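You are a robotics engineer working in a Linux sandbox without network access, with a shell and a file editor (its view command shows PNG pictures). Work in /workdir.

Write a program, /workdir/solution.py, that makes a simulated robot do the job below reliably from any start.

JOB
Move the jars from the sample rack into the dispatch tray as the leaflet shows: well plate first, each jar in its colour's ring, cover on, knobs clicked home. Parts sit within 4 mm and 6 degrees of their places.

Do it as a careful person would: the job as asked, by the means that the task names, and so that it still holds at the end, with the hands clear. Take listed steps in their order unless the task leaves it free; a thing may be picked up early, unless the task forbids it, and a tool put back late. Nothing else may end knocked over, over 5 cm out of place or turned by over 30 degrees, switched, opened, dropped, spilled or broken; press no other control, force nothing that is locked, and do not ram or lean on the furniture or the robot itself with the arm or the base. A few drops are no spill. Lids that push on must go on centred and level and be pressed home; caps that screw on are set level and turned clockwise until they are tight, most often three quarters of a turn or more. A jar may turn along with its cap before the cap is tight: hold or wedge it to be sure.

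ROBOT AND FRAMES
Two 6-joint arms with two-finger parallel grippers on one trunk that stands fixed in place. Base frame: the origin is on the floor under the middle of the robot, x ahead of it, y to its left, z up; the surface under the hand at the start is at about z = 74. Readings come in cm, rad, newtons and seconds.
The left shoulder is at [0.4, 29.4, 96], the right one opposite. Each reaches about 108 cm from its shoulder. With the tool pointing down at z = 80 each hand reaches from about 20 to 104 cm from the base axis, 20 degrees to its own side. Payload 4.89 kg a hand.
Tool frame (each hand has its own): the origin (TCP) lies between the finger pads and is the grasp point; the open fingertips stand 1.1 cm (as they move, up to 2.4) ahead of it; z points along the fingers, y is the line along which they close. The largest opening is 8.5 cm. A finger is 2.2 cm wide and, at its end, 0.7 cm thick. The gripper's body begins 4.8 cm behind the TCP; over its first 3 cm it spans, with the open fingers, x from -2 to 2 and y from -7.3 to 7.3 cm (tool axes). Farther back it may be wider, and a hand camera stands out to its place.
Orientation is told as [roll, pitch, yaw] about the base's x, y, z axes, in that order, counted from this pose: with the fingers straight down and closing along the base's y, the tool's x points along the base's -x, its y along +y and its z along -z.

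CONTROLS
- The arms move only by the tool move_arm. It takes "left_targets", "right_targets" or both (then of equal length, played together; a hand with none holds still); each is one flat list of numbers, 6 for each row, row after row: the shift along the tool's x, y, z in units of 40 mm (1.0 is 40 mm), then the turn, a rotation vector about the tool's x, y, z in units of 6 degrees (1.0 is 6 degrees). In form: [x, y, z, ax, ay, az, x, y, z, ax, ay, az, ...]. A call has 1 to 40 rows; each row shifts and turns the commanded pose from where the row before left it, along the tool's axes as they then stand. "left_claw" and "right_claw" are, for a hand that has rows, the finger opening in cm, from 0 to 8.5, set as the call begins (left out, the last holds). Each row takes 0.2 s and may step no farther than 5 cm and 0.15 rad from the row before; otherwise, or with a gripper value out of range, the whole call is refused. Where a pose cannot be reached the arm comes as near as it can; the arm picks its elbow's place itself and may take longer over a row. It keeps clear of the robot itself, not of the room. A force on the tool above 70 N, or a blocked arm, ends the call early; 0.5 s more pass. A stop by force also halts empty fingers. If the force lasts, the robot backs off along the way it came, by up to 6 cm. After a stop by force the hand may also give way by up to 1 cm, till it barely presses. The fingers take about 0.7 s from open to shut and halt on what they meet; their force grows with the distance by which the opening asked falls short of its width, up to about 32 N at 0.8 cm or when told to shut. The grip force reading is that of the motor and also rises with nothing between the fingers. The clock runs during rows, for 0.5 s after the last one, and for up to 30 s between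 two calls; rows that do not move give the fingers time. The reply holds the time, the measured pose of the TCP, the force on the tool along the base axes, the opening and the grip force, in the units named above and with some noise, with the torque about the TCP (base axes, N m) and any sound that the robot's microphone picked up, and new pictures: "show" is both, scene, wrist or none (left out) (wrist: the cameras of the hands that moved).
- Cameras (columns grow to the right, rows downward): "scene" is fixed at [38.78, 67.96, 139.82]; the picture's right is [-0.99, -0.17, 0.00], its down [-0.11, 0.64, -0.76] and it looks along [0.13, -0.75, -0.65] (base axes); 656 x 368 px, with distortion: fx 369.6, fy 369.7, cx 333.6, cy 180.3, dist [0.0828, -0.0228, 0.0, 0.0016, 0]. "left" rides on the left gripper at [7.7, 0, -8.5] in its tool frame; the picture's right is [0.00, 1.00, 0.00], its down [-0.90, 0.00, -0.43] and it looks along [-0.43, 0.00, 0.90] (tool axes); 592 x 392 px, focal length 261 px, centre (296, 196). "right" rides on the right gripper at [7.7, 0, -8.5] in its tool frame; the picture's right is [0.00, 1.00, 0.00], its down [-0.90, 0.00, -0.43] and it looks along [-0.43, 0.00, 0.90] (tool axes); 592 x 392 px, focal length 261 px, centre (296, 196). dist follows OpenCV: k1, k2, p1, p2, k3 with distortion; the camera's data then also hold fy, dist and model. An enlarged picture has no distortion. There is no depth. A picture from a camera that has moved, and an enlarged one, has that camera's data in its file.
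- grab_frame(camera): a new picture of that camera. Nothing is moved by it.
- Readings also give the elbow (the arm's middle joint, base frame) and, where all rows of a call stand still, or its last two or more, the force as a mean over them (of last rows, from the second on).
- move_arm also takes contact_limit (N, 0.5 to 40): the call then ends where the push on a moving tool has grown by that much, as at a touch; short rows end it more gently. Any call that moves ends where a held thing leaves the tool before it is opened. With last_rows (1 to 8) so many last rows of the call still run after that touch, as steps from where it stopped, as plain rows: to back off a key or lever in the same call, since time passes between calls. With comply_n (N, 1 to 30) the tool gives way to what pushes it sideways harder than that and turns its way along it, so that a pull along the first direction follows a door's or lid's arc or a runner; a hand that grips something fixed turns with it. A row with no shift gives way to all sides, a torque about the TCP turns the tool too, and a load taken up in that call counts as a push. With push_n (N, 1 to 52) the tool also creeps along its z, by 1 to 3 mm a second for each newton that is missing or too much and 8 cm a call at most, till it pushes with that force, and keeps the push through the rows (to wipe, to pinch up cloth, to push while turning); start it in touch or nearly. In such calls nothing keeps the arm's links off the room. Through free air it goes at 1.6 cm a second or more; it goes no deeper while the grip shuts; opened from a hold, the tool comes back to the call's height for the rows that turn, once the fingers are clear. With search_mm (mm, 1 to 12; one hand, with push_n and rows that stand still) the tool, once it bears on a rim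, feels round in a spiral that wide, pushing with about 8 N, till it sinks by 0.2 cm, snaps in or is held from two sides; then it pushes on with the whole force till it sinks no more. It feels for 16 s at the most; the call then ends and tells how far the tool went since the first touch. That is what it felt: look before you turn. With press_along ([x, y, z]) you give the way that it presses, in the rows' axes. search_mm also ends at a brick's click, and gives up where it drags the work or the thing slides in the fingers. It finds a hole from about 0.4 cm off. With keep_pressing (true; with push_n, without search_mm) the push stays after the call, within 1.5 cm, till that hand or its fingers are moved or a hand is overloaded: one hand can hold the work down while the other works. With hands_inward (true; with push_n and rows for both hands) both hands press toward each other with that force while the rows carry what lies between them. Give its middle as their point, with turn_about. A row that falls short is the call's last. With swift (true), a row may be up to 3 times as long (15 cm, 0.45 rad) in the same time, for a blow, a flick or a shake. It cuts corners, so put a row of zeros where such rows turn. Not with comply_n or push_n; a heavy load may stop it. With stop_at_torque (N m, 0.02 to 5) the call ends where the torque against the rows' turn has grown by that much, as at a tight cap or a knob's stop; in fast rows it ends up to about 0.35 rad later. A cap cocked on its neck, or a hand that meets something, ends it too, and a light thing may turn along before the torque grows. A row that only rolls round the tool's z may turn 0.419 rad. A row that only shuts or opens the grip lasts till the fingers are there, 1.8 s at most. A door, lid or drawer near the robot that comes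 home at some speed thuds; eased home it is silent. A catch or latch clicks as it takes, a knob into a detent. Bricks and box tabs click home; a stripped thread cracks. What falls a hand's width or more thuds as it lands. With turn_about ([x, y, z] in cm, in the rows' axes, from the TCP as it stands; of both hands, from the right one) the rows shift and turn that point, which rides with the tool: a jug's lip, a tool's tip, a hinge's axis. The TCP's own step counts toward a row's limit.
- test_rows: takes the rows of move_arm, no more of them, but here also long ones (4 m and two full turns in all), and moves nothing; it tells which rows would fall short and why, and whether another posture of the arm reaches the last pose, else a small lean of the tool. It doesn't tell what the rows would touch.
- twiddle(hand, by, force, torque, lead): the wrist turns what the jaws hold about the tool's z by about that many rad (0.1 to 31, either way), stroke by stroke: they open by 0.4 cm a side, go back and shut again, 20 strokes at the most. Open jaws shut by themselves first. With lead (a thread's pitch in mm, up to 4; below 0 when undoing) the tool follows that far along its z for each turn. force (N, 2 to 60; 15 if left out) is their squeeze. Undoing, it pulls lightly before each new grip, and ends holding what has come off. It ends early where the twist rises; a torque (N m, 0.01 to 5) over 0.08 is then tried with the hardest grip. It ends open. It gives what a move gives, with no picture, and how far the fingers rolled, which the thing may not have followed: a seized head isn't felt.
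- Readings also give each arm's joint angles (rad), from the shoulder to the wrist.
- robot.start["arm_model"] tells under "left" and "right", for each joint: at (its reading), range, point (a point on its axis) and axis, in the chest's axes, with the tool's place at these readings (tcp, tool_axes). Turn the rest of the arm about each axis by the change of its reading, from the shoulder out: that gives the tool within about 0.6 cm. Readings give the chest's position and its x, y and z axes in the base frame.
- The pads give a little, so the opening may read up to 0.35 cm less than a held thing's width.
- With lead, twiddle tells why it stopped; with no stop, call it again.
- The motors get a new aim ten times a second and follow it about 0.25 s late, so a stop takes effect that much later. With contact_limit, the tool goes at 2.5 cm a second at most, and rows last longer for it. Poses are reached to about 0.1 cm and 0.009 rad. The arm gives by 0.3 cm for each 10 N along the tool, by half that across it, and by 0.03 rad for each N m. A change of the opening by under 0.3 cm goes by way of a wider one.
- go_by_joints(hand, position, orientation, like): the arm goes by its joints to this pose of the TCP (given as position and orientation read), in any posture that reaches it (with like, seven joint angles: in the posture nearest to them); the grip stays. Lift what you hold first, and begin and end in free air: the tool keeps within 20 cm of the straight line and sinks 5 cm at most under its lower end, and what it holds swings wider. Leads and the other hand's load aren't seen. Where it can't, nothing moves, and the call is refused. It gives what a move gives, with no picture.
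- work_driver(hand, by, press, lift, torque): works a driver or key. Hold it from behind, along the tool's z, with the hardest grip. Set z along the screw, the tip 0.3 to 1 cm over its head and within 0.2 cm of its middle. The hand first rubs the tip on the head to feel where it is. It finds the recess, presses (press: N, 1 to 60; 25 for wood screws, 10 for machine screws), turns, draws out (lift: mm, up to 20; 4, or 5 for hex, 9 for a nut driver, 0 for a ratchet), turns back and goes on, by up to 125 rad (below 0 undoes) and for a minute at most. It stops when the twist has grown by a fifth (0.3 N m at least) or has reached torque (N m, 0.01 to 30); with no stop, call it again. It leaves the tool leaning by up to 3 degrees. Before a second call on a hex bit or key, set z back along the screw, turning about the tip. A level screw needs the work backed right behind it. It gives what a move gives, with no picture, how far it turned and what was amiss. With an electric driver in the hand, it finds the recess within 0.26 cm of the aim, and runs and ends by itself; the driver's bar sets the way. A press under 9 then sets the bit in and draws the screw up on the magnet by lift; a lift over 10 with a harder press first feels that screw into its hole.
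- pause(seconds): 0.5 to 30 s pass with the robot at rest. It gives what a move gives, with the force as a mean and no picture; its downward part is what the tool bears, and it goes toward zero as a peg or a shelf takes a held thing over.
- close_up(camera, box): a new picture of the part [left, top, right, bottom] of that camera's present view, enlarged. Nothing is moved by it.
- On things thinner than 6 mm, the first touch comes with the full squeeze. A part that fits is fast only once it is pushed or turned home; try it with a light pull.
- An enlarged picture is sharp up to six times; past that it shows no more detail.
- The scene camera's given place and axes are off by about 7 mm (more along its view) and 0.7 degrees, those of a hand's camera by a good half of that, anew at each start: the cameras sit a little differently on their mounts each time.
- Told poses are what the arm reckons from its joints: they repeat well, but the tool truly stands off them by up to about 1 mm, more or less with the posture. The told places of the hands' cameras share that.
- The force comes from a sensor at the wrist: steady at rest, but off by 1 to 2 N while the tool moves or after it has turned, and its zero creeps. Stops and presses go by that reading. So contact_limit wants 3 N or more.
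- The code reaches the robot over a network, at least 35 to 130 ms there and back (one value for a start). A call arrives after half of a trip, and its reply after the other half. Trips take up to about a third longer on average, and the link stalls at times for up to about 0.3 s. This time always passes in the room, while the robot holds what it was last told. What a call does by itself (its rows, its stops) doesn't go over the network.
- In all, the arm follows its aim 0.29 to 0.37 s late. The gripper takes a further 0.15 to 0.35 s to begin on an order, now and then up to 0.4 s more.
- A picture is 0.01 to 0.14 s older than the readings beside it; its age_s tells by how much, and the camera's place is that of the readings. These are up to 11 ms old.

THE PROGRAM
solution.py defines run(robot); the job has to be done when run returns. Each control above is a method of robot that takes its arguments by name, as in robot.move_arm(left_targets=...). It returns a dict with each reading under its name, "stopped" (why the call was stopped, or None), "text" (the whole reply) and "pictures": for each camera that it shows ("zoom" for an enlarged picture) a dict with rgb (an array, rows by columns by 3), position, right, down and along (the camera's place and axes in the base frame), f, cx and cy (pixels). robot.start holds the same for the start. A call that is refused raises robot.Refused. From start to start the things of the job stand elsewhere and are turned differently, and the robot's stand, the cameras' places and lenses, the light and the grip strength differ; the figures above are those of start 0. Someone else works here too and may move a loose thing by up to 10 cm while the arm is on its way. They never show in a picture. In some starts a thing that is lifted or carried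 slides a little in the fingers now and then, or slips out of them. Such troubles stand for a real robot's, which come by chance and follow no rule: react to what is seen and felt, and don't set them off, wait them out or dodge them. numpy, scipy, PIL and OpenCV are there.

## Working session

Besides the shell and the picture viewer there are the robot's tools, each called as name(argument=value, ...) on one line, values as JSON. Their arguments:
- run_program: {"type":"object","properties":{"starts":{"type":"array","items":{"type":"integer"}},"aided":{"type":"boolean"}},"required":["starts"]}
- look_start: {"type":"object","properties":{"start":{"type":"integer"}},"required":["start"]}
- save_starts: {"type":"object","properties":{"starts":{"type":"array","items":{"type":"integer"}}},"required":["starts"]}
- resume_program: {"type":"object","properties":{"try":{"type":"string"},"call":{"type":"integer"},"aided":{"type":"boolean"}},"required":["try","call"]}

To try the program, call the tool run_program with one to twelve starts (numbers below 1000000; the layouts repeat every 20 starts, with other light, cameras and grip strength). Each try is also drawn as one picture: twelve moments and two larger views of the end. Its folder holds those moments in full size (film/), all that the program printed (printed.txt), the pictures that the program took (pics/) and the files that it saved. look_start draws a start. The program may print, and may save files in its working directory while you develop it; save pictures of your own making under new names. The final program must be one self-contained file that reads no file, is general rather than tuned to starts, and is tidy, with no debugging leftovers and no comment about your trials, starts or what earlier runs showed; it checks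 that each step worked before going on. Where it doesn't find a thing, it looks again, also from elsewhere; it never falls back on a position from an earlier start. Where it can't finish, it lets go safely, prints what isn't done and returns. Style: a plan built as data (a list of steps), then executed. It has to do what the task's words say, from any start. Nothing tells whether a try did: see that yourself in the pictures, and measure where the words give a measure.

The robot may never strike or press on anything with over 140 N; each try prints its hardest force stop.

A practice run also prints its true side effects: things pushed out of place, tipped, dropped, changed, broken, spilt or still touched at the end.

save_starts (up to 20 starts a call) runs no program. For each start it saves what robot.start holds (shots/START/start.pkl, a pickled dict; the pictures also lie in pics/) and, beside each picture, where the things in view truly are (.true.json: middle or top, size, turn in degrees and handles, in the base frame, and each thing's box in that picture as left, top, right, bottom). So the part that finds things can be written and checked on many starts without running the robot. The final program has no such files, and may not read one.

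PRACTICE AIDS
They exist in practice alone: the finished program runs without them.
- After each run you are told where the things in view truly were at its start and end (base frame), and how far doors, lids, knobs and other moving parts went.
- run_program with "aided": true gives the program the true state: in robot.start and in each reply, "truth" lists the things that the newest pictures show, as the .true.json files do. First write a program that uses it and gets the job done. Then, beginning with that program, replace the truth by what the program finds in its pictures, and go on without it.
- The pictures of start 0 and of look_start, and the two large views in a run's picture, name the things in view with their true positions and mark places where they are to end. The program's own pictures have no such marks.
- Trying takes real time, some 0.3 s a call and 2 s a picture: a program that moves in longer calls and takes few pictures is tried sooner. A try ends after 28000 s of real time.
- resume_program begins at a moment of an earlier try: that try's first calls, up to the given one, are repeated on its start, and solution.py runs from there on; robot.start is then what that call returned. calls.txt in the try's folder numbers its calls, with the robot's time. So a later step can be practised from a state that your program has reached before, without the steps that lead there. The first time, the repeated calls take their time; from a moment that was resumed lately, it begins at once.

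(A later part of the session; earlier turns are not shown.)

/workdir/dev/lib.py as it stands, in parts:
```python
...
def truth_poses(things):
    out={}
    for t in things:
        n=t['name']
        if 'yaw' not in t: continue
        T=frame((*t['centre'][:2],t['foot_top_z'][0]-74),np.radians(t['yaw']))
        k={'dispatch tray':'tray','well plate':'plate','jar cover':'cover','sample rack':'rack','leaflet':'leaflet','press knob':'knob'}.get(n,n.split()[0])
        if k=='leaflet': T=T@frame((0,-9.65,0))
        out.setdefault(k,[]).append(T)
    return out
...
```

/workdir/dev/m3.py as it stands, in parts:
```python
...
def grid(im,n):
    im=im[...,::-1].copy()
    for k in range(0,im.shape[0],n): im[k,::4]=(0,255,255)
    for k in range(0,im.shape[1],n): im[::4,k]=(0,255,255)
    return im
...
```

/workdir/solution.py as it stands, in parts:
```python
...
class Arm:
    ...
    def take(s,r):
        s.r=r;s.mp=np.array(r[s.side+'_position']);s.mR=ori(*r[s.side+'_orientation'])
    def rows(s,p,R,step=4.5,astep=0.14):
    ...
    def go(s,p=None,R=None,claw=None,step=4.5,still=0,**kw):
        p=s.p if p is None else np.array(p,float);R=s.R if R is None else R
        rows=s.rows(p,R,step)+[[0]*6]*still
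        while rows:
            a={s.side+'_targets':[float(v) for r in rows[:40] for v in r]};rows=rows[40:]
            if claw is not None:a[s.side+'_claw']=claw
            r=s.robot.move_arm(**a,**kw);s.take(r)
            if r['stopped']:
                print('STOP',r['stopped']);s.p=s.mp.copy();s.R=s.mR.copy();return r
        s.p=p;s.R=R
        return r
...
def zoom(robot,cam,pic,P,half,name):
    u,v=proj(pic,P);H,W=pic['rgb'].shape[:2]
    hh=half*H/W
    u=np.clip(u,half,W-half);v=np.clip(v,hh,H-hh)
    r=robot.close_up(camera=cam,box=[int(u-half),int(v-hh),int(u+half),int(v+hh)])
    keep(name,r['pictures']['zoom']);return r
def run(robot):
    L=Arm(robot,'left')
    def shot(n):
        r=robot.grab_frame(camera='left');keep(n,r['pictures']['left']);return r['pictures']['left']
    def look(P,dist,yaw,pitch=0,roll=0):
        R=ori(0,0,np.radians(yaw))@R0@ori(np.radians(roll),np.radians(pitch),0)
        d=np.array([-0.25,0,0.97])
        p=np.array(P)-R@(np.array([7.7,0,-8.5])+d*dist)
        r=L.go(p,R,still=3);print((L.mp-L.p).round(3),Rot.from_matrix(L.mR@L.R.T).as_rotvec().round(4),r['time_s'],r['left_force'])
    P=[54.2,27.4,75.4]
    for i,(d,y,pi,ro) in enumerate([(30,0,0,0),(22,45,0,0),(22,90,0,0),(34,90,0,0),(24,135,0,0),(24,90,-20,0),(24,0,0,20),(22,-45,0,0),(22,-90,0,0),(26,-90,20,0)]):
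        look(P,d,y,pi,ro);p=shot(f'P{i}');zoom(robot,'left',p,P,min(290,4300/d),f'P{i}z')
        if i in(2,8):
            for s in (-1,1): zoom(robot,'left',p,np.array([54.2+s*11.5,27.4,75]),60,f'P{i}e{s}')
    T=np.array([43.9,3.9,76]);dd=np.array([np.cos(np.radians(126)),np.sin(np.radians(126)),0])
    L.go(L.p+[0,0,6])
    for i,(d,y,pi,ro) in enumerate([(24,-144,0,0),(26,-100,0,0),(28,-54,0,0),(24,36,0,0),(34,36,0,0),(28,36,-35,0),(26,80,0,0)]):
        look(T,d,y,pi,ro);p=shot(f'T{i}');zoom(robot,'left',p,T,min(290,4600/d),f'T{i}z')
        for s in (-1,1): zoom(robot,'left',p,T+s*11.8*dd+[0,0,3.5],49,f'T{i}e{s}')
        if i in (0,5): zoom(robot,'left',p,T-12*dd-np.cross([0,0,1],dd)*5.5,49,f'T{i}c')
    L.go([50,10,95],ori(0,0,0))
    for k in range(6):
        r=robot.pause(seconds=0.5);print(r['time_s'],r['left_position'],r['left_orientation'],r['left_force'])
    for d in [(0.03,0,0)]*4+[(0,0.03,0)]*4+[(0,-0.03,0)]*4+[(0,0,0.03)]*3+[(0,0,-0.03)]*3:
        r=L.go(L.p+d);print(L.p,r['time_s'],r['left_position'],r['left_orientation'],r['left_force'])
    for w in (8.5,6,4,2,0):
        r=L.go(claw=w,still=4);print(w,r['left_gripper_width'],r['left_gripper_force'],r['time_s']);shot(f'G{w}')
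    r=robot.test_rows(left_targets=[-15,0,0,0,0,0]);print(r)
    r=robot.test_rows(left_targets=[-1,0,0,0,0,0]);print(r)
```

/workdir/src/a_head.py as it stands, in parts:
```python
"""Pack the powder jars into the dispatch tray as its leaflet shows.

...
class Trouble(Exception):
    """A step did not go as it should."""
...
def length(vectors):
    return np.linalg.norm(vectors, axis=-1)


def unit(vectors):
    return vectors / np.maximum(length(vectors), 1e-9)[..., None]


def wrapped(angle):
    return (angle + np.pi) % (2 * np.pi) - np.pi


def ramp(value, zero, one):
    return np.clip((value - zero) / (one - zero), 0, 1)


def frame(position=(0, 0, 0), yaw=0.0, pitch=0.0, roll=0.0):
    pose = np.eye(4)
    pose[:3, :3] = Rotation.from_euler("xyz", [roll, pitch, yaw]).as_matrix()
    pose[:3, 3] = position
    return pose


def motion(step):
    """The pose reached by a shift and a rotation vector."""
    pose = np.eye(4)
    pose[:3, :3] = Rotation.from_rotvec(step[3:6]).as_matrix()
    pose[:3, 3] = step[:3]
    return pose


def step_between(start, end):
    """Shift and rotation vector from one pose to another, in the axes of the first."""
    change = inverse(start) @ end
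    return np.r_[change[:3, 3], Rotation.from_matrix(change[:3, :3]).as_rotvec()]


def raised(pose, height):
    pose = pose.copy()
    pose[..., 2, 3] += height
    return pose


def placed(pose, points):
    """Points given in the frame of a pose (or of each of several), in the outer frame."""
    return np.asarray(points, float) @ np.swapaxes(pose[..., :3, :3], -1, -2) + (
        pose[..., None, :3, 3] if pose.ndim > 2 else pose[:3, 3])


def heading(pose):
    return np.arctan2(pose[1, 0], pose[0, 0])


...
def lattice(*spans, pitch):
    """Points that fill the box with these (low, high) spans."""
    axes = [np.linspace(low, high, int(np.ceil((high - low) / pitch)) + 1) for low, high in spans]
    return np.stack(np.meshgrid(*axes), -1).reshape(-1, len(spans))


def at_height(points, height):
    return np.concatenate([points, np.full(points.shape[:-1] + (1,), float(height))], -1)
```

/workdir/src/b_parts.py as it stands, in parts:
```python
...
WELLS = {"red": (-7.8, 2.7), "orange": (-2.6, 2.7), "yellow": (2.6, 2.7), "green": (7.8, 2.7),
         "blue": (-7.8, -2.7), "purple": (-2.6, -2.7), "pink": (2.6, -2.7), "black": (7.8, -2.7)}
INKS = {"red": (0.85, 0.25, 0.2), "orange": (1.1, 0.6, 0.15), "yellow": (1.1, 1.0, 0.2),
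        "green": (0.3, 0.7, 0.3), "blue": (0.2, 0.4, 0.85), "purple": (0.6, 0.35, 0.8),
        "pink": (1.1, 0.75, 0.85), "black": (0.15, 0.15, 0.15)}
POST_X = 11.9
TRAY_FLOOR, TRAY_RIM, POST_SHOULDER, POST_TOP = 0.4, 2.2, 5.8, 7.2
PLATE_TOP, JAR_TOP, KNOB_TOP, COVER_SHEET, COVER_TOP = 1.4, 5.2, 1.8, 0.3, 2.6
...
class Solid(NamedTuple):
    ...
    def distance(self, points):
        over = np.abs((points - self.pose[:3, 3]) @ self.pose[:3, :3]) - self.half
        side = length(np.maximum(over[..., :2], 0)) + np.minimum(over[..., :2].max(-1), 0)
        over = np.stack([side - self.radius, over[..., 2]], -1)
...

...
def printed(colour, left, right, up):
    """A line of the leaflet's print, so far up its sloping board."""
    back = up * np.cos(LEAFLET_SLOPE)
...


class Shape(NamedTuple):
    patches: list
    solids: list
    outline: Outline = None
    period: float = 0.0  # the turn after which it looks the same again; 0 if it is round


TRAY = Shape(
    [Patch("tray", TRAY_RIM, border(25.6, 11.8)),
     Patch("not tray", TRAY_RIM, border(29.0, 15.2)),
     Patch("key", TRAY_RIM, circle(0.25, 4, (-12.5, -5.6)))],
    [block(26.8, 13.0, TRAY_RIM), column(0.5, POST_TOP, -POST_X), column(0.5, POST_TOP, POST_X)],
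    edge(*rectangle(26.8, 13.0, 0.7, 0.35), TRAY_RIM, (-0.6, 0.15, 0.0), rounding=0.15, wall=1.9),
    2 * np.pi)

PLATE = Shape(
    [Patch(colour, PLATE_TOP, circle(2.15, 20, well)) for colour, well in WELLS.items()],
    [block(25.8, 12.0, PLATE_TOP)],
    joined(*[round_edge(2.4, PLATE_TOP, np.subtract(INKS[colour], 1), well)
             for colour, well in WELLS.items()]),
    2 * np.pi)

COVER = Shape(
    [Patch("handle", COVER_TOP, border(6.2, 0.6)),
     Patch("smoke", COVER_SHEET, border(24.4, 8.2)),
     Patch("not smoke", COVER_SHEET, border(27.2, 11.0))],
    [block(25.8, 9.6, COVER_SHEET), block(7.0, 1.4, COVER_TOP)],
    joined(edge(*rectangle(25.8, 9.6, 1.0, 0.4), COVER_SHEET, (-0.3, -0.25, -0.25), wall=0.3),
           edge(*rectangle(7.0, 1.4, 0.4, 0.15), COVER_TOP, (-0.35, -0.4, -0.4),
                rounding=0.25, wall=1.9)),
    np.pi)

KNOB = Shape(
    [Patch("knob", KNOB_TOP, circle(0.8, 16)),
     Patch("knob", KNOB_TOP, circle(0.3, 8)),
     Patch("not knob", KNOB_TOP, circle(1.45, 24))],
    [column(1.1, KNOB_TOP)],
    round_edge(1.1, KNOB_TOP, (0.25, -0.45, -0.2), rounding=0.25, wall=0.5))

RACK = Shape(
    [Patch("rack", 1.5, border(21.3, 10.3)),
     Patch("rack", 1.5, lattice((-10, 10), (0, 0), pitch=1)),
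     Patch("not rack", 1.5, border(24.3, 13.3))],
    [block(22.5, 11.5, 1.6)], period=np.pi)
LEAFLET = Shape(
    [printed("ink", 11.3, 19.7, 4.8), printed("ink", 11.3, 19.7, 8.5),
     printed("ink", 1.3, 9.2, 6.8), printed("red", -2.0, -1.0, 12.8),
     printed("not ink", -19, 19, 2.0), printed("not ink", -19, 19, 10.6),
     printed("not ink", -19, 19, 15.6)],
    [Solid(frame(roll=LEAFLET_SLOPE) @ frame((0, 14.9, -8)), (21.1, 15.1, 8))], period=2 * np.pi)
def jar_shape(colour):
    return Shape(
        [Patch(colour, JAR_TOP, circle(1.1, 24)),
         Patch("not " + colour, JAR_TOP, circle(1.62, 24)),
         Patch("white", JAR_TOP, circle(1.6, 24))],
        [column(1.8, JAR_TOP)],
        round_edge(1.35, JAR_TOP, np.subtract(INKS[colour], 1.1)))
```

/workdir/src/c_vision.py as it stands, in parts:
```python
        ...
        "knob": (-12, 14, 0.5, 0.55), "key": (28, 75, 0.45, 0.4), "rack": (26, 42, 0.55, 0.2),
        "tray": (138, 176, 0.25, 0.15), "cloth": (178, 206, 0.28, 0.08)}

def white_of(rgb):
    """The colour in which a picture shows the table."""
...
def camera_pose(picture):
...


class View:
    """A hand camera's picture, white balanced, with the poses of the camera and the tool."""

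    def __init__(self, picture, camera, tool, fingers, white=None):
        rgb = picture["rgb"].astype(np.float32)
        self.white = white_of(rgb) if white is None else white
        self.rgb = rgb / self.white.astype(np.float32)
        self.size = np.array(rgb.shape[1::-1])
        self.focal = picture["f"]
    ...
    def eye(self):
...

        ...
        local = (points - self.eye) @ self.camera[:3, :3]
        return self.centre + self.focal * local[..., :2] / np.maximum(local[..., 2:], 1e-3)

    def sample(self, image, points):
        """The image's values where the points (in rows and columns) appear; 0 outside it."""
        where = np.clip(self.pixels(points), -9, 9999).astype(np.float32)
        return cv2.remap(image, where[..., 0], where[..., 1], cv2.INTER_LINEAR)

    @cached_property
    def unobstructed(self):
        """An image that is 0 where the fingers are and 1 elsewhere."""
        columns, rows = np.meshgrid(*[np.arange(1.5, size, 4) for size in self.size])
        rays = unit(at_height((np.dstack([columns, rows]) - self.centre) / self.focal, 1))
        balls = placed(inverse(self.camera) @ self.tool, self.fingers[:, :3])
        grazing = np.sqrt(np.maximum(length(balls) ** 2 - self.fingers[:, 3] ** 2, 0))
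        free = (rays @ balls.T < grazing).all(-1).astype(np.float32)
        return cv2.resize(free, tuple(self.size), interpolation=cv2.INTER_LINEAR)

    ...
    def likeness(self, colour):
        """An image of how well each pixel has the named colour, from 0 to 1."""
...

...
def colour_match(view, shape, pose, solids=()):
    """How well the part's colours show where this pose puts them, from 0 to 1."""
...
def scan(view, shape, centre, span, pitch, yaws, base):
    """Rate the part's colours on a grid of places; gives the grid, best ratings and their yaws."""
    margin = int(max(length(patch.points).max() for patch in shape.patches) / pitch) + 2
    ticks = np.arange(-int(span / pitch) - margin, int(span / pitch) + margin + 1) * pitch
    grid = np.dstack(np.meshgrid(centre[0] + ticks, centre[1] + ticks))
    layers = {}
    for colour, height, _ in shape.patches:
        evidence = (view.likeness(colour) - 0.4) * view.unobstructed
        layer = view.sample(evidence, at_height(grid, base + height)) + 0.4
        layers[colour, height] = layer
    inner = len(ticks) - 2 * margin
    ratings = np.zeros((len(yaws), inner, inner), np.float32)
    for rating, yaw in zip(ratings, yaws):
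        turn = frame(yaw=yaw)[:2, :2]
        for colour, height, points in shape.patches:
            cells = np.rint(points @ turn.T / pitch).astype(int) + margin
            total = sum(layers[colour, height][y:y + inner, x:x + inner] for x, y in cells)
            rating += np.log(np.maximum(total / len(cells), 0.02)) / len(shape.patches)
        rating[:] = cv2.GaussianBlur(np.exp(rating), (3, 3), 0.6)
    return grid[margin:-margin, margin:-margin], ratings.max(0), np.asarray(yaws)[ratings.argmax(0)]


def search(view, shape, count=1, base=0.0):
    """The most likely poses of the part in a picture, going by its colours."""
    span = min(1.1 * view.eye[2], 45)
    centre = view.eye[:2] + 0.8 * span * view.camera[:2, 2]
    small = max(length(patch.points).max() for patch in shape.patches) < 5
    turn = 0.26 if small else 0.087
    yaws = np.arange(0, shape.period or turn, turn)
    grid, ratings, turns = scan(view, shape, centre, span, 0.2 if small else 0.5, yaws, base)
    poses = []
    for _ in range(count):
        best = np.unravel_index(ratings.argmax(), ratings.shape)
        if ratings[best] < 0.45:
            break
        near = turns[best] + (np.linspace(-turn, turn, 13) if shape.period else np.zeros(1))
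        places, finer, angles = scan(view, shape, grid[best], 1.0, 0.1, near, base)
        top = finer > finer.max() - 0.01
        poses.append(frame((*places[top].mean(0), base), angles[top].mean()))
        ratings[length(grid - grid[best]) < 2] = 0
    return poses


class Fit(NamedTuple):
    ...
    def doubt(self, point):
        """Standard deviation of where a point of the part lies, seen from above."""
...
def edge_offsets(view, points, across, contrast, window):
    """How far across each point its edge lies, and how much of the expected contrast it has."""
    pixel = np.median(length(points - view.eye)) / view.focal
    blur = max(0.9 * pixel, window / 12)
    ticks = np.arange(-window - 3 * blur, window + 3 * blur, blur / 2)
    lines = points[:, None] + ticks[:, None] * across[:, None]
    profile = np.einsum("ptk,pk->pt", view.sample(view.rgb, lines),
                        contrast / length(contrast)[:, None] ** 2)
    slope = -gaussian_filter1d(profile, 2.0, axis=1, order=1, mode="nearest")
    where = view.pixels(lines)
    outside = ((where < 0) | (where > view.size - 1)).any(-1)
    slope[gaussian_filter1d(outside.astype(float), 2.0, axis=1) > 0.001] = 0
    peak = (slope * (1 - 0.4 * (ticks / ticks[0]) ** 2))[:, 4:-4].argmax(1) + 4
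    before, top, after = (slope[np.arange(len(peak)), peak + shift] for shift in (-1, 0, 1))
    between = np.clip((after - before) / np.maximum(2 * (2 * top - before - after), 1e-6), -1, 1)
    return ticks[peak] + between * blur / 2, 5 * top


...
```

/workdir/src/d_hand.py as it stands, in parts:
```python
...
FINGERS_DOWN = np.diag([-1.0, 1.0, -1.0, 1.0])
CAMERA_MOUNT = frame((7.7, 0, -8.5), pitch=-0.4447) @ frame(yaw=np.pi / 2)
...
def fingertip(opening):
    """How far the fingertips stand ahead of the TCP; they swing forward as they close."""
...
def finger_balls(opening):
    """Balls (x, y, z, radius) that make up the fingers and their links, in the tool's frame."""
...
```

```bash
cd /workdir; python3 - <<'E'
import re
p='src/c_vision.py';s=open(p).read()
a=s.index('class View:');b=s.index('    @cached_property\n    def _hsv')
s=s[:a]+'''class Lens(NamedTuple):
    focal: float
    centre: np.ndarray
    size: np.ndarray

    @classmethod
    def of(cls, picture):
        return cls(picture["f"], np.array([picture["cx"], picture["cy"]]) - 0.5,
                   np.array(picture["rgb"].shape[1::-1]))

    def rays(self, pixels):
        return unit(at_height((pixels - self.centre) / self.focal, 1))


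class Sight:
    """What a hand's camera can see from one pose."""

    def __init__(self, lens, camera, tool, fingers):
        self.lens, self.camera, self.tool, self.fingers = lens, camera, tool, fingers
        self.eye = camera[:3, 3]

    def pixels(self, points):
        local = (points - self.eye) @ self.camera[:3, :3]
        return self.lens.centre + self.lens.focal * local[..., :2] / np.maximum(local[..., 2:], 1e-3)

    def pixel_size(self, points):
        return np.median(length(points - self.eye)) / self.lens.focal

    def shows(self, points, solids=()):
        """Which points are in the picture and hidden neither by a finger nor by a solid."""
        where = self.pixels(points)
        shown = ((where > 3) & (where < self.lens.size - 4)).all(1)
        away, rays = length(self.eye - points), unit(self.eye - points)
        balls = placed(self.tool, self.fingers[:, :3]) - points[:, None]
        along = np.clip(np.einsum("pbk,pk->pb", balls, rays), 0, away[:, None])
        shown &= (length(balls - along[..., None] * rays[:, None]) > self.fingers[:, 3] + 0.1).all(1)
        travelled = np.full(len(points), 0.3)
        for _ in range(20 if solids else 0):
            reached = points + rays * np.minimum(travelled, away)[:, None]
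            room = np.min([solid.distance(reached) for solid in solids], axis=0)
            shown &= room > 0.1
            travelled += np.maximum(room, 0.6)
        return shown


class View(Sight):
    """A picture, white balanced, together with where it was taken from."""

    def __init__(self, picture, camera, tool, fingers, white=None):
        super().__init__(Lens.of(picture), camera, tool, fingers)
        rgb = picture["rgb"].astype(np.float32)
        self.picture = picture
        self.white = white_of(rgb) if white is None else white
        self.rgb = rgb / self.white.astype(np.float32)
        self._likeness = {}

    def sample(self, image, points):
        """The image's values where the points (in rows and columns) appear; 0 outside it."""
        where = np.clip(self.pixels(points), -9, 9999).astype(np.float32)
        return cv2.remap(image, where[..., 0], where[..., 1], cv2.INTER_LINEAR)

    @cached_property
    def unobstructed(self):
        """An image that is 0 where the fingers are and 1 elsewhere."""
        ticks = [np.arange(1.5, size, 4) for size in self.lens.size]
        rays = self.lens.rays(np.dstack(np.meshgrid(*ticks)))
        balls = placed(inverse(self.camera) @ self.tool, self.fingers[:, :3])
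        grazing = np.sqrt(np.maximum(length(balls) ** 2 - self.fingers[:, 3] ** 2, 0))
        free = (rays @ balls.T < grazing).all(-1).astype(np.float32)
        return cv2.resize(free, tuple(self.lens.size), interpolation=cv2.INTER_LINEAR)

'''+s[b:]
s=s.replace("    pixel = np.median(length(points - view.eye)) / view.focal\n    blur = max(0.9 * pixel,","    blur = max(0.9 * view.pixel_size(points),")
s=s.replace("        pixel = np.median(length(points - view.eye)) / view.focal\n        tolerance = max(1.2 * pixel,","        tolerance = max(1.2 * view.pixel_size(points),")
s=s.replace("view.size","view.lens.size")
s=s.replace("        layers[colour, height] = layer\n","        layers[colour, height] = cv2.dilate(layer, np.ones((3, 3))) if pitch > 0.3 else layer\n")
s=s.replace("    for colour, height, _ in shape.patches:\n        evidence","    for colour, height in {patch[:2] for patch in shape.patches}:\n        evidence")
s=s.replace("ratings[length(grid - grid[best]) < 2] = 0","ratings[length(grid - grid[best]) < 2.5] = 0")
s=s.replace("grid[best], 1.0, 0.1, near","grid[best], 0.4 if small else 1.5, 0.1, near")
open(p,'w').write(s)
p='src/b_parts.py';s=open(p).read()
s=s.replace('''class Shape(NamedTuple):
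    patches: list
    solids: list
    outline: Outline = None
    period: float = 0.0  # the turn after which it looks the same again; 0 if it is round
''','''class Grip(NamedTuple):
    width: float
    opening: float  # of the fingers on their way to and from the part
    height: float   # of the point on the part's axis that lies between the pads
    depth: float    # to which the fingertips reach past that point
    yaws: tuple = tuple(np.radians(range(0, 360, 5)))
    tilts: tuple = tuple(np.radians([0, -10, 10, -20, 20, -30, 30, -38, 38]))


class Shape(NamedTuple):
    patches: list
    solids: list
    outline: Outline = None
    grip: Grip = None
    period: float = 0.0  # the turn after which it looks the same again; 0 if it is round
''')
s=s.replace("wall=1.9),\n    2 * np.pi)","wall=1.9),\n    period=2 * np.pi)")
s=s.replace("PLATE = Shape(","# The plate is wider than the hand: it is held by the web between two diagonal wells.\nPLATE = Shape(")
s=s.replace("WELLS.items()]),\n    2 * np.pi)","WELLS.items()]),\n    Grip(4.7, 6.5, PLATE_TOP, 1.15, np.radians([43.9, 136.1, 223.9, 316.1]), (0,)),\n    period=2 * np.pi)")
s=s.replace("wall=1.9)),\n    np.pi)","wall=1.9)),\n    Grip(7.0, 8.5, COVER_TOP, 1.9, np.radians([90, 270]), (0,)),\n    period=np.pi)")
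s=s.replace("wall=0.5))","wall=0.5),\n    Grip(2.2, 3.6, 1.3, 1.0))")
s=s.replace("np.subtract(INKS[colour], 1.1)))","np.subtract(INKS[colour], 1.1)),\n        Grip(3.6, 5.0, 4.6, 1.8))")
s=s.replace('''printed("ink", 1.3, 9.2, 6.8), printed("red", -2.0, -1.0, 12.8),
     printed("not ink", -19, 19, 2.0), printed("not ink", -19, 19, 10.6),
     printed("not ink", -19, 19, 15.6)],''','''printed("ink", 1.3, 9.2, 6.8), printed("icon", -2.0, -1.0, 12.8),
     printed("table", -19, 0, 2.0), printed("table", 1, 19, 2.5), printed("table", 1, 19, 10.8),
     printed("table", 0.6, 9, 12.8), printed("table", -8.5, -4.5, 12.8),
     printed("table", -9, 9, 15.4)],''')
open(p,'w').write(s)
p='src/c_vision.py';s=open(p).read()
s=s.replace('''"tray": (138,''','''"icon": (-12, 11, 0.45, 0.3), "tray": (138,''')
open(p,'w').write(s)
E
cat >> src/d_hand.py <<'E'
# Palm, wrist, camera and its bracket, each with some room to spare.
BODY_BALLS = np.array([(0, 0, -10.2, 4.1), (0, 0, -13, 4.3), (0, 0, -16, 4.6), (0, 0, -20, 4.8),
                       (0, 0, -25, 5.2), (8.4, 0, -9.9, 3.8), (5.5, 0, -12.5, 3.0)])


class Posture(NamedTuple):
    bearing: np.ndarray  # of the arm from its shoulder
    spin: np.ndarray     # of the last joint
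    slack: np.ndarray    # left in the joint that is nearest its limit, roughly in cm
    balls: np.ndarray    # the wrist's and the forearm's


class Hand:
    """One arm with its gripper and camera."""

    UPPER_ARM, FOREARM, WRIST, TOOL, SIDESTEP = 42.5, 39.2, 10.0, 24.2, 13.3

    def __init__(self, robot, side):
        self.robot, self.side = robot, side
        self.sign = 1 if side == "left" else -1
        self.table = 74.0
        self.shoulder = np.add(robot.start["arm_model"][side]["point"][0],
                               robot.start["chest position"]) - self.table * UP
        self.rest = frame((36, 56 * self.sign, 34)) @ FINGERS_DOWN
        self.lens = Lens.of(robot.start["pictures"][side])
        self.mount_error = np.eye(4)
        self.calibrated = False
        self.white = None
        self.held = None  # the thing in the fingers
        self.hold = None  # its pose in the tool's frame
        self.read(robot.start)
        self.aim = self.pose

    def read(self, reply):
        roll, pitch, yaw = reply[f"{self.side}_orientation"]
        position = reply[f"{self.side}_position"] - self.table * UP
        self.pose = frame(position, yaw, pitch, roll) @ FINGERS_DOWN
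        self.width = reply[f"{self.side}_gripper_width"]

    def posture(self, poses):
        """How the arm stands at each of these tool poses."""
        ahead = poses[:, :3, 2]
        wrist = poses[:, :3, 3] - self.TOOL * ahead - self.shoulder
        bearing = np.arctan2(wrist[:, 1], wrist[:, 0]) + self.sign * np.arcsin(
            self.SIDESTEP / np.maximum(length(wrist[:, :2]), self.SIDESTEP))
        outward = at_height(np.c_[np.cos(bearing), np.sin(bearing)], 0)
        sideways = np.cross(UP, outward)
        link = unit(np.cross(ahead, sideways))
        spin = np.arctan2(-(poses[:, :3, 1] * link).sum(1), -(poses[:, :3, 0] * link).sum(1))
        knee = wrist - self.WRIST * link
        end = knee + self.sign * self.SIDESTEP * sideways
        span = length(end)
        bend = (self.UPPER_ARM ** 2 + span ** 2 - self.FOREARM ** 2) / (2 * self.UPPER_ARM * span)
        rise = (np.arcsin(end[:, 2] / span) + np.arccos(np.clip(bend, -1, 1)))[:, None]
        elbow = self.UPPER_ARM * (np.cos(rise) * outward + np.sin(rise) * UP)
        slack = np.min([80.3 - span, (end * outward).sum(1) - 16, 20 * (2.93 - np.abs(spin)),
                        20 * (0.85 - np.abs((ahead * sideways).sum(1)))], axis=0)
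        centres = np.stack([knee, end, *(end + share * (elbow - end) for share in (0.2, 0.4))], 1)
        return Posture(bearing, spin, slack, at_height(centres + self.shoulder, 6.5))

    def balls(self, poses, opening, with_load=False):
        """Balls that make up the hand, its arm and, if asked, its load at each pose."""
        local = [finger_balls(opening), BODY_BALLS]
        if with_load and self.held:
            local += [at_height(placed(self.hold, solid.points()), 0)
                      for solid in self.held.shape.solids]
        local = np.concatenate(local)
        radii = np.broadcast_to(local[:, 3:], (len(poses), len(local), 1))
        return np.concatenate([np.concatenate([placed(poses, local[:, :3]), radii], 2),
                               self.posture(poses).balls], 1)

    def line(self, start, end, stride, eased=False):
        """Poses on the straight way to end, turning the way round that the last joint allows."""
        ends = np.stack([start, end])
        posture = self.posture(ends)
        angles = Rotation.from_matrix((ends @ FINGERS_DOWN)[:, :3, :3]).as_euler("xyz")
        shift, turn = end[:3, 3] - start[:3, 3], angles[1] - angles[0]
        swing = np.diff(posture.bearing + posture.spin)[0]
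        turn[2] = swing + wrapped(turn[2] - swing)
        count = int(max(length(shift), 33 * length(turn)) * (1.5 if eased else 1) / stride) + 1
        shares = np.arange(1, count + 1)[:, None] / count
        if eased:
            shares = shares ** 2 * (3 - 2 * shares)
        poses = np.tile(np.eye(4), (count, 1, 1))
        poses[:, :3, :3] = Rotation.from_euler("xyz", angles[0] + shares * turn).as_matrix()
        poses[:, :3, 3] = start[:3, 3] + shares * shift
        return poses @ FINGERS_DOWN

    def send(self, poses, **options):
        """One call of move_arm through these poses."""
        steps = np.array([step_between(*pair) for pair in zip([self.aim, *poses], poses)])
        rows = np.c_[steps[:, :3] / 4, np.degrees(steps[:, 3:]) / 6]
        reply = self.robot.move_arm(**{f"{self.side}_targets": rows.ravel().tolist()}, **options)
        self.read(reply)
        self.aim = self.pose if reply["stopped"] or "push_n" in options else poses[-1]
        return reply

    def move(self, *goals, stride=4.7):
        """Go through free air by these poses."""
        stride = min(stride, 3.6) if self.held else stride
        poses = [pose for start, end in zip([self.aim, *goals], goals)
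                 for pose in self.line(start, end, stride, eased=True)] + [goals[-1]]
        for first in range(0, len(poses), 40):
            stopped = self.send(poses[first:first + 40])["stopped"]
            self.check_hold()
            if stopped:
                raise Trouble(f"the {self.side} arm was stopped: {stopped}")
        miss = step_between(self.aim, self.pose)
        self.aim = self.aim @ motion(miss * (0.3 if length(miss[:3]) < 0.15 else 1))
        if length(miss[:3]) > 1 or length(miss[3:]) > 0.06:
            raise Trouble(f"the {self.side} arm fell short of its goal")

    def feel_to(self, goal, force=5):
        """Go slowly toward a pose and stop at a touch; gives how far short of it that was."""
        self.send([*self.line(self.aim, goal, 0.45), goal][:40], contact_limit=force)
        self.check_hold()
        return self.pose[2, 3] - goal[2, 3]

    def set_opening(self, opening):
        if abs(opening - self.width) > 0.15:
            self.send([self.aim] * 2, **{f"{self.side}_claw": float(opening)})

    def check_hold(self):
        if self.held and self.width < self.held.shape.grip.width - 0.8:
            thing, self.held = self.held, None
            thing.pose, thing.lost = self.pose @ self.hold, True
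            raise Trouble(f"the {thing.name} has left the fingers")

    def sight(self, tool):
        return Sight(self.lens, tool @ CAMERA_MOUNT @ self.mount_error, tool, finger_balls(self.width))

    def develop(self, picture, fingers, white=None):
        told = raised(camera_pose(picture), -self.table)
        return View(picture, told @ self.mount_error, told @ inverse(CAMERA_MOUNT), fingers, white)

    def look(self):
        picture = self.robot.grab_frame(camera=self.side)["pictures"][self.side]
        view = self.develop(picture, finger_balls(self.width))
        self.white = view.white
        return view

    def zoom(self, points, margin):
        """An enlarged view of these points and a margin, in cm, round them."""
        sight, size = self.sight(self.pose), self.lens.size
        where = np.clip(sight.pixels(points), 0, size)
        share = ((np.ptp(where, axis=0) + 2 * margin / sight.pixel_size(points)) / size).max()
        half = np.clip(share, 1 / 5, 1) * size / 2
        middle = np.clip((where.min(0) + where.max(0)) / 2, half, size - half)
        box = [int(round(value)) for value in (*(middle - half), *(middle + half))]
        picture = self.robot.close_up(camera=self.side, box=box)["pictures"]["zoom"]
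        return self.develop(picture, sight.fingers, self.white)


E
cat > src/e_table.py <<'E'
# ---------------------------------------------------------------- what stands on the table

@dataclass(eq=False)
class Thing:
    name: str
    shape: Shape
    pose: np.ndarray = None  # where it was last seen
    lost: bool = True        # it is not known to be there still
    packed: bool = False     # it is in its place in the tray, and moves with the tray

    def solids(self, pose=None):
        pose = self.pose if pose is None else pose
        return [solid._replace(pose=pose @ solid.pose) for solid in self.shape.solids]

    def landmarks(self, pose=None):
        points = self.shape.outline.points
        return placed(self.pose if pose is None else pose, points[::len(points) // 40])


class Sighting(NamedTuple):
    pose: np.ndarray
    merit: float


def lying_flat(shape):
    """The freedom, for fit(), of a part that stands on something level."""
    return [1, 1, 0.5 if shape.period == 0 else 0.02, 0, 0, 0.1 * bool(shape.period)]


class Table:
    """The things on the table, as the cameras last showed them."""

    def __init__(self):
        self.tray = Thing("dispatch tray", TRAY)
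        self.plate = Thing("well plate", PLATE)
        self.cover = Thing("cover", COVER)
        self.rack = Thing("sample rack", RACK)
        self.leaflet = Thing("leaflet", LEAFLET)
        self.jars = {colour: Thing(f"{colour} jar", jar_shape(colour)) for colour in WELLS}
        self.knobs = [Thing("knob", KNOB), Thing("knob", KNOB)]
        self.small = [*self.jars.values(), *self.knobs]
        self.things = [self.leaflet, self.tray, self.plate, self.cover, self.rack, *self.small]
        self.cloth = np.zeros((0, 3))  # points that fill any heap of cloth

    def solids(self, without=()):
        return [solid for thing in self.things if not thing.lost and thing not in without
                for solid in thing.solids()]

    def screens(self, hand, thing):
        """The solids that can hide a thing from a hand's camera."""
        tall = [self.leaflet, *self.jars.values()]
        solids = [solid for other in tall if not other.lost and other not in (thing, hand.held)
                  for solid in other.solids()]
        if hand.held not in (None, thing, self.cover):
            solids += hand.held.solids(hand.pose @ hand.hold)
        return solids

    def room(self, balls, without):
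        """For each pose's balls, their distance from each obstacle; cloth gives a little."""
        centres, radii = balls[..., :3], balls[..., 3]
        gaps = [solid.distance(centres) for solid in self.solids(without)]
        gaps.append(cKDTree(self.cloth).query(centres, distance_upper_bound=12)[0] + 0.7)
        return np.stack([(gap - radii).min(1) for gap in gaps], 1)

    def put(self, thing, pose):
        if thing is self.tray:
            for part in self.things:
                if part.packed:
                    part.pose = pose @ inverse(thing.pose) @ part.pose
        thing.pose, thing.lost = pose, False

    def sightings(self, view, thing, screens=()):
        """Where a picture shows things of this one's shape, and how surely."""
        shape, found = thing.shape, []
        for pose in search(view, shape, 4 if thing in self.small else 2):
            support = 0.95
            if shape.outline:
                pose, support = fit(view, shape, pose, lying_flat(shape), 0.5, screens)[:2]
            points = np.concatenate([at_height(patch.points, patch.height) for patch in shape.patches])
            shown = view.shows(placed(pose, points), screens).mean()
            certainty = support * colour_match(view, shape, pose, screens)
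            if certainty > 0.72 and shown > 0.6:
                slant = length(view.eye[:2] - pose[:2, 3]) / view.eye[2]
                found.append(Sighting(pose, certainty + 0.3 * shown - 0.15 * slant))
        return found

    def take_stock(self, views, things, screens=()):
        """Find these things in the pictures; gives those that were found."""
        found = []
        for thing in things:
            hiding = [] if self.leaflet.lost or thing is self.leaflet else self.leaflet.solids()
            sightings = [sighting for view in views
                         for sighting in self.sightings(view, thing, [*screens, *hiding])]
            if thing in self.knobs:
                taken = [other for other in (*self.knobs, self.jars["red"])
                         if not other.lost and (other in found or other not in things)]
                sightings = [sighting for sighting in sightings if all(
                    length((sighting.pose - other.pose)[:2, 3]) > 2 for other in taken)]
            if sightings:
                self.put(thing, max(sightings, key=lambda sighting: sighting.merit).pose)
                found.append(thing)
        return found

    def carve_cloth(self, views, afresh=False):
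        """Keep those points as cloth that no picture shows to be anything else."""
        points = lattice((15, 110), (-65, 65), (0.5, 14), pitch=1.1) if afresh else self.cloth
        votes = np.zeros(len(points))
        for view in views:
            cloth = cv2.morphologyEx(view.likeness("cloth"), cv2.MORPH_CLOSE, np.ones((7, 7)))
            where = np.rint(view.pixels(points)).astype(int)
            inside = ((where >= 0) & (where < view.lens.size)).all(1)
            columns, rows = np.clip(where, 0, view.lens.size - 1).T
            seen = inside & (cv2.erode(view.unobstructed, np.ones((15, 15)))[rows, columns] > 0.5)
            kept = ~seen | (cloth[rows, columns] > 0.4)
            points, votes = points[kept], (votes + seen)[kept]
        self.cloth = points[votes >= afresh]


E
cat > src/f_job.py <<'E'
# ---------------------------------------------------------------- getting about and looking

SURVEY_HEIGHT = 34.0
SURVEY_PLACES = {"left": [(40, 28), (62, 30), (76, 20), (58, 2), (36, 0)],
                 "right": [(38, -16), (60, -14), (81, -15)]}


def crowding(room):
    """A cost that grows as obstacles come near."""
    return np.exp(-np.clip(room, -3, 20) / 0.7).sum(1)


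class Worker:
    """Both hands at the table: moving among the things, and finding them."""

    def __init__(self, robot):
        self.table = Table()
        self.left, self.right = self.hands = Hand(robot, "left"), Hand(robot, "right")

    def other(self, hand):
        return self.right if hand is self.left else self.left

    def effort(self, hand, poses):
        """A cost for going to each pose and standing there; infinite if it is out of reach."""
        now, then = hand.posture(hand.aim[None]), hand.posture(poses)
        cost = (0.1 * np.abs(then.spin - now.spin) + 0.04 * np.abs(then.spin)
                + 0.3 * length(poses[:, :3, 2] - hand.aim[:3, 2]) + 0.5 * ramp(then.slack, 3, 0)
                + 1.5 * length(poses[:, :2, 2]))
        return np.where(then.slack > 0, cost, np.inf)

    def route(self, hand, goal):
        """Up, across and down to the goal, as low as clears everything on the way."""
        def room(start, end):
            poses = np.concatenate([start[None], hand.line(start, end, 1.5)])
            balls = hand.balls(poses, hand.width, with_load=True)
            gaps = np.minimum(self.table.room(balls, [hand.held]).min(1),
                              (balls[..., 2] - balls[..., 3]).min(1))
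            return np.where(hand.posture(poses).slack > -0.6, gaps, -np.inf)

        def ways_up(pose):
            inward = at_height(unit(hand.shoulder[:2] - pose[:2, 3]), 0)
            yield 0, [pose]
            for rise, back in ((3, 0), (7, 0), (12, 0), (20, 0), (30, 0), (7, 15), (14, 25)):
                way = [raised(pose, rise)] + [frame(back * inward + 6 * UP) @ raised(pose, rise)] * (back > 0)
                gaps = np.concatenate([room(*leg) for leg in zip([pose, *way], way)])
                if gaps.min() > min(gaps[0] - 0.3, 0.2) or gaps[0] < 0.2 < gaps[-1]:
                    yield rise + 2 * back, way

        best, most = None, 0.3
        for (_, out), (_, back) in sorted(product(ways_up(hand.aim), ways_up(goal)),
                                          key=lambda pair: pair[0][0] + pair[1][0]):
            gap = room(out[-1], back[-1]).min()
            if gap > most:
                best, most = [*out, *back[::-1], goal], gap
            if gap > 1.5:
                break
        if best is None:
            raise Trouble(f"the {hand.side} hand has no clear way")
        return best

    def park(self, hand):
        if length(step_between(hand.aim, hand.rest)) > 1:
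            hand.move(*self.route(hand, hand.rest))

    def travel(self, hand, goal):
        self.park(self.other(hand))
        hand.move(*self.route(hand, goal))

    def viewpoints(self, hand, thing, heights):
        """Clear poses that aim the camera at a thing, easiest first, and how much each shows."""
        landmarks = thing.landmarks()
        aims = hand.lens.rays(hand.lens.size * [(0.5, 0.36), (0.5, 0.2), (0.3, 0.28), (0.7, 0.28)])
        poses, costs = [], []
        for turn, tilt, aim, height in product(range(12), (0, -0.35, 0.3), range(4), heights):
            yaw = heading(hand.aim @ FINGERS_DOWN) + turn * np.pi / 6
            tool = frame(yaw=yaw, pitch=tilt) @ FINGERS_DOWN
            camera = tool @ CAMERA_MOUNT
            ray = camera[:3, :3] @ aims[aim]
            tool[:3, 3] = landmarks.mean(0) + ray * height / ray[2] - camera[:3, 3]
            poses.append(tool)
            costs.append(0.03 * aim + 0.01 * height)
        poses = np.array(poses)
        costs = costs + self.effort(hand, poses)
        for index in np.argsort(costs)[:np.isfinite(costs).sum()]:
            balls = hand.balls(poses[index, None], hand.width, with_load=True)
            if self.table.room(balls, [hand.held]).min() > 3 and balls[..., 2].min() > 8:
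                screens = self.table.screens(hand, thing, poses[index])
                yield poses[index], hand.sight(poses[index]).shows(landmarks, screens).mean()

    def look_at(self, hand, thing, heights=(24, 32)):
        best, most = None, 0.3
        for pose, shown in self.viewpoints(hand, thing, heights):
            if shown > most + 0.03:
                best, most = pose, shown
            if most > 0.85:
                break
        if best is None:
            raise Trouble(f"the {hand.side} hand cannot get a view of the {thing.name}")
        self.travel(hand, best)
        return hand.look()

    def overview(self, hand, turn=0.0):
        """Pictures of a hand's side of the table, from above everything on it."""
        views = []
        for place in SURVEY_PLACES[hand.side]:
            self.travel(hand, frame((*place, SURVEY_HEIGHT), turn) @ FINGERS_DOWN)
            views.append(hand.look())
        return views

    def survey(self, hands, wanted):
        """Look over the table, from other sides too, till the wanted things are found."""
        for turn in (0.0, 1.2, -1.2):
            views = [view for hand in hands for view in self.overview(hand, turn)]
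            loose = [thing for thing in self.table.things
                     if not thing.packed and thing not in (self.left.held, self.right.held)]
            found = self.table.take_stock(views, loose)
            self.table.carve_cloth(views, afresh=True)
            wanted = [thing for thing in wanted if thing not in found]
            if not wanted:
                return views
        raise Trouble("not found: " + ", ".join(thing.name for thing in wanted))

    def find(self, hand, thing):
        """Look for a thing round its last place, and failing that all over the table."""
        thing.lost = True
        if thing.pose is not None:
            thing.pose = frame(at_height(thing.pose[:2, 3], 0), heading(thing.pose))
            view = self.look_at(hand, thing, (30,) if thing in self.table.small else (40, 32))
            if self.table.take_stock([view], [thing], self.table.screens(hand, thing, view.tool)):
                return
        helpers = [self.other(hand)] * (self.other(hand).calibrated and not hand.held)
        self.survey([hand, *helpers], [thing])

    def measure(self, hand, view, thing, freedom=None, guess=None):
        """A thing's exact pose if the picture shows it about where expected, else None."""
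        shape, screens = thing.shape, self.table.screens(hand, thing, view.tool)
        freedom = lying_flat(shape) if freedom is None else freedom
        result = fit(view, shape, thing.pose if guess is None else guess, freedom, 0.6, screens)
        if result.support < 0.6 or result.doubt((0, 0, 0)) > 0.1:
            return None
        if colour_match(view, shape, result.pose, screens) < 0.7:
            return None
        return result.pose

    def calibrate(self, hand):
        """Learn how the camera sits on its mount, and the table's height, from the plate's rings."""
        plate = self.table.plate
        choice = np.array([pose for pose, shown in self.viewpoints(hand, plate, (22, 30))
                           if shown > 0.8])
        if len(choice) < 6:
            raise Trouble(f"the {hand.side} hand cannot get views of the well plate")
        traits = np.c_[choice[:, :3, 3] / 10, choice[:, :3, 0], 2 * choice[:, :3, 2]]
        chosen = [0]
        while len(chosen) < 6:
            chosen.append(length(traits[:, None] - traits[chosen]).min(1).argmax())
        rings, shots = at_height(np.array([*WELLS.values()]), PLATE_TOP), []
        for pose in choice[chosen][np.argsort(hand.posture(choice[chosen]).spin)]:
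            self.travel(hand, pose)
            view = hand.look()
            for guess in search(view, PLATE, base=plate.pose[2, 3]):
                result = fit(view, PLATE, guess, [1, 1, 1, 0.05, 0.05, 0.1], 0.35)
                if result.support > 0.75 and result.shown > 0.5:
                    shots.append((view, view.pixels(placed(result.pose, rings))))
                    plate.pose = frame(at_height(result.pose[:2, 3], plate.pose[2, 3]),
                                       heading(result.pose))

        def misfit(unknown):
            points = placed(plate.pose @ frame(unknown[6:9], unknown[9]), rings)
            errors = [0.03 * unknown[:9] / [1, 1, 1, 0.02, 0.02, 0.02, 9, 9, 1]]
            for view, pixels in shots:
                sight = Sight(view.lens, view.tool @ CAMERA_MOUNT @ motion(unknown), None, None)
                errors.append(((sight.pixels(points) - pixels) * sight.pixel_size(points)).ravel())
            return np.concatenate(errors)

        solution = least_squares(misfit, np.zeros(10), x_scale="jac")
        if len(shots) < 5 or solution.fun.std() > 0.06:
            raise Trouble(f"the {hand.side} camera's views of the well plate disagree")
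        hand.mount_error, hand.calibrated = motion(solution.x), True
        hand.table += solution.x[8]
        hand.aim, hand.pose = raised(hand.aim, -solution.x[8]), raised(hand.pose, -solution.x[8])
        plate.pose = plate.pose @ frame((*solution.x[6:8], 0), solution.x[9])


# ---------------------------------------------------------------- taking and placing

class Job(Worker):
    """The steps of the packing."""

    def best_of(self, hand, poses, opening, without):
        """The roomiest and easiest of these poses to come down to, and its cost."""
        costs = self.effort(hand, poses)
        costs[hand.posture(raised(poses, 9)).slack < 0] = np.inf
        usable = np.isfinite(costs)
        if not usable.any():
            return poses[0], np.inf
        room = np.min([self.table.room(hand.balls(raised(poses[usable], rise), opening), without)
                       for rise in (0, 4)], axis=0)
        costs[usable] += np.where(room.min(1) > 0.05, 2 * crowding(room), np.inf)
        return poses[costs.argmin()], costs.min()

    def grasp_for(self, hand, thing):
        grip = thing.shape.grip
        pads = FINGERS_DOWN @ frame((0, 0, grip.depth - fingertip(grip.width)))
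        poses = []
        for tilt in grip.tilts:
            corner = grip.depth * np.cos(tilt) + 1.1 * abs(np.sin(tilt))
            point = (0, 0, max(grip.height, corner + 0.25))
            poses += [thing.pose @ frame(point, yaw, tilt) @ pads for yaw in grip.yaws]
        return self.best_of(hand, np.array(poses), grip.opening, [thing])

    def delivery_for(self, hand, thing, hold, seat):
        yaws = np.arange(0, 2 * np.pi - 0.01, thing.shape.period or np.radians(5))
        poses = np.array([seat @ frame(yaw=yaw) @ inverse(hold) for yaw in yaws])
        beneath = [self.table.tray] * (thing not in self.table.jars.values())
        return self.best_of(hand, poses, thing.shape.grip.opening, [thing, *beneath])

    def pick(self, hand, thing):
        grip = thing.shape.grip
        for _ in range(5):
            grasp, cost = self.grasp_for(hand, thing)
            if cost == np.inf:
                raise Trouble(f"the {hand.side} hand cannot get at the {thing.name}")
            hover = raised(grasp, max(grip.depth + 3, 9.5 - grasp[2, 3]))
            hand.set_opening(grip.opening)
            self.travel(hand, hover)
            view = hand.look()
            pose = self.measure(hand, view, thing)
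            if pose is None:
                self.find(hand, thing)
                continue
            if thing in self.table.small:
                close = hand.zoom(thing.landmarks(pose), 0.8)
                pose = fit(close, thing.shape, pose, lying_flat(thing.shape), 0.2).pose
            self.table.put(thing, pose)
            self.table.carve_cloth([view])
            planned, (grasp, cost) = grasp, self.grasp_for(hand, thing)
            if cost < np.inf and length(step_between(planned, grasp)[3:]) < 0.3:
                break
        else:
            raise Trouble(f"the {thing.name} could not be approached")
        hand.move(raised(grasp, hover[2, 3] - grasp[2, 3]), raised(grasp, grip.depth + 1), stride=2)
        if hand.feel_to(grasp) > 0.4:
            raise Trouble(f"the fingers met something above the {thing.name}")
        hand.set_opening(grip.width - 1.2)
        if not -0.6 < hand.width - grip.width < 0.3:
            raise Trouble(f"the fingers did not close on the {thing.name}")
        hand.held, hand.hold, thing.packed = thing, inverse(hand.pose) @ thing.pose, False
        hand.hold[1, 3] = 0
        hand.move(raised(hand.aim, 2.5), stride=1)
        self.check_grip(hand)

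    def check_grip(self, hand):
        """See how the held thing sits in the fingers; gives how far it has slid."""
        thing, guess = hand.held, hand.pose @ hand.hold
        view = hand.zoom(thing.landmarks(guess), 1.0) if thing in self.table.small else hand.look()
        tilt = 0.02 if thing in self.table.knobs else 0.1
        result = fit(view, thing.shape, guess, [1, 1, 1, tilt, tilt, 0.1 * bool(thing.shape.period)], 0.6)
        if result.support < 0.6:
            raise Trouble(f"the {thing.name} is not seen in the fingers")
        before, hand.hold = hand.hold, inverse(view.tool) @ result.pose
        return length(step_between(before, hand.hold)[:3])

    def locate_tray(self, hand, from_here):
        """Measure the tray's pose anew; tells whether that worked without going elsewhere."""
        tray, plate = self.table.tray, self.table.plate
        view = hand.look() if from_here else self.look_at(hand, tray)
        pose = self.measure(hand, view, tray)
        if pose is None:
            self.find(hand, tray)
            return False
        self.table.put(tray, pose)
        if plate.packed and not self.table.cover.packed:
            pose = self.measure(hand, view, plate, [0.1, 0.1, 0, 0, 0, 0.005])
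            plate.pose = plate.pose if pose is None else pose
        return view

    def line_up(self, hand, seat):
        """Bring the held thing over its seat; gives the tool's pose with it seated."""
        thing, blind = hand.held, hand.held is self.table.plate
        for _ in range(5):
            goal, cost = self.delivery_for(hand, thing, hand.hold, seat())
            if cost == np.inf:
                raise Trouble(f"the {hand.side} hand cannot bring the {thing.name} to its place")
            rise = POST_TOP + 2 - seat()[2, 3]
            if not blind:
                self.travel(hand, raised(goal, rise))
            if not self.locate_tray(hand, not blind):
                continue
            if blind:
                self.travel(hand, raised(self.delivery_for(hand, thing, hand.hold, seat())[0], rise))
            self.check_grip(hand)
            planned, (goal, cost) = goal, self.delivery_for(hand, thing, hand.hold, seat())
            change = step_between(planned, goal)
            if cost < np.inf and length(change[:3]) < 1 and length(change[3:]) < 0.2:
                hand.move(raised(goal, rise))
                return goal
        raise Trouble(f"the {thing.name} could not be lined up")

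    def let_go(self, hand):
        thing = hand.held
        self.table.put(thing, hand.pose @ hand.hold)
        hand.held = None
        hand.set_opening(thing.shape.grip.opening)
        hand.move(raised(hand.aim, 5), stride=1.5)

    def fetch(self, thing, seat):
        """Take a thing in a hand that can bring it to its seat."""
        offers = []
        for hand in self.hands:
            if hand.calibrated:
                grasp, cost = self.grasp_for(hand, thing)
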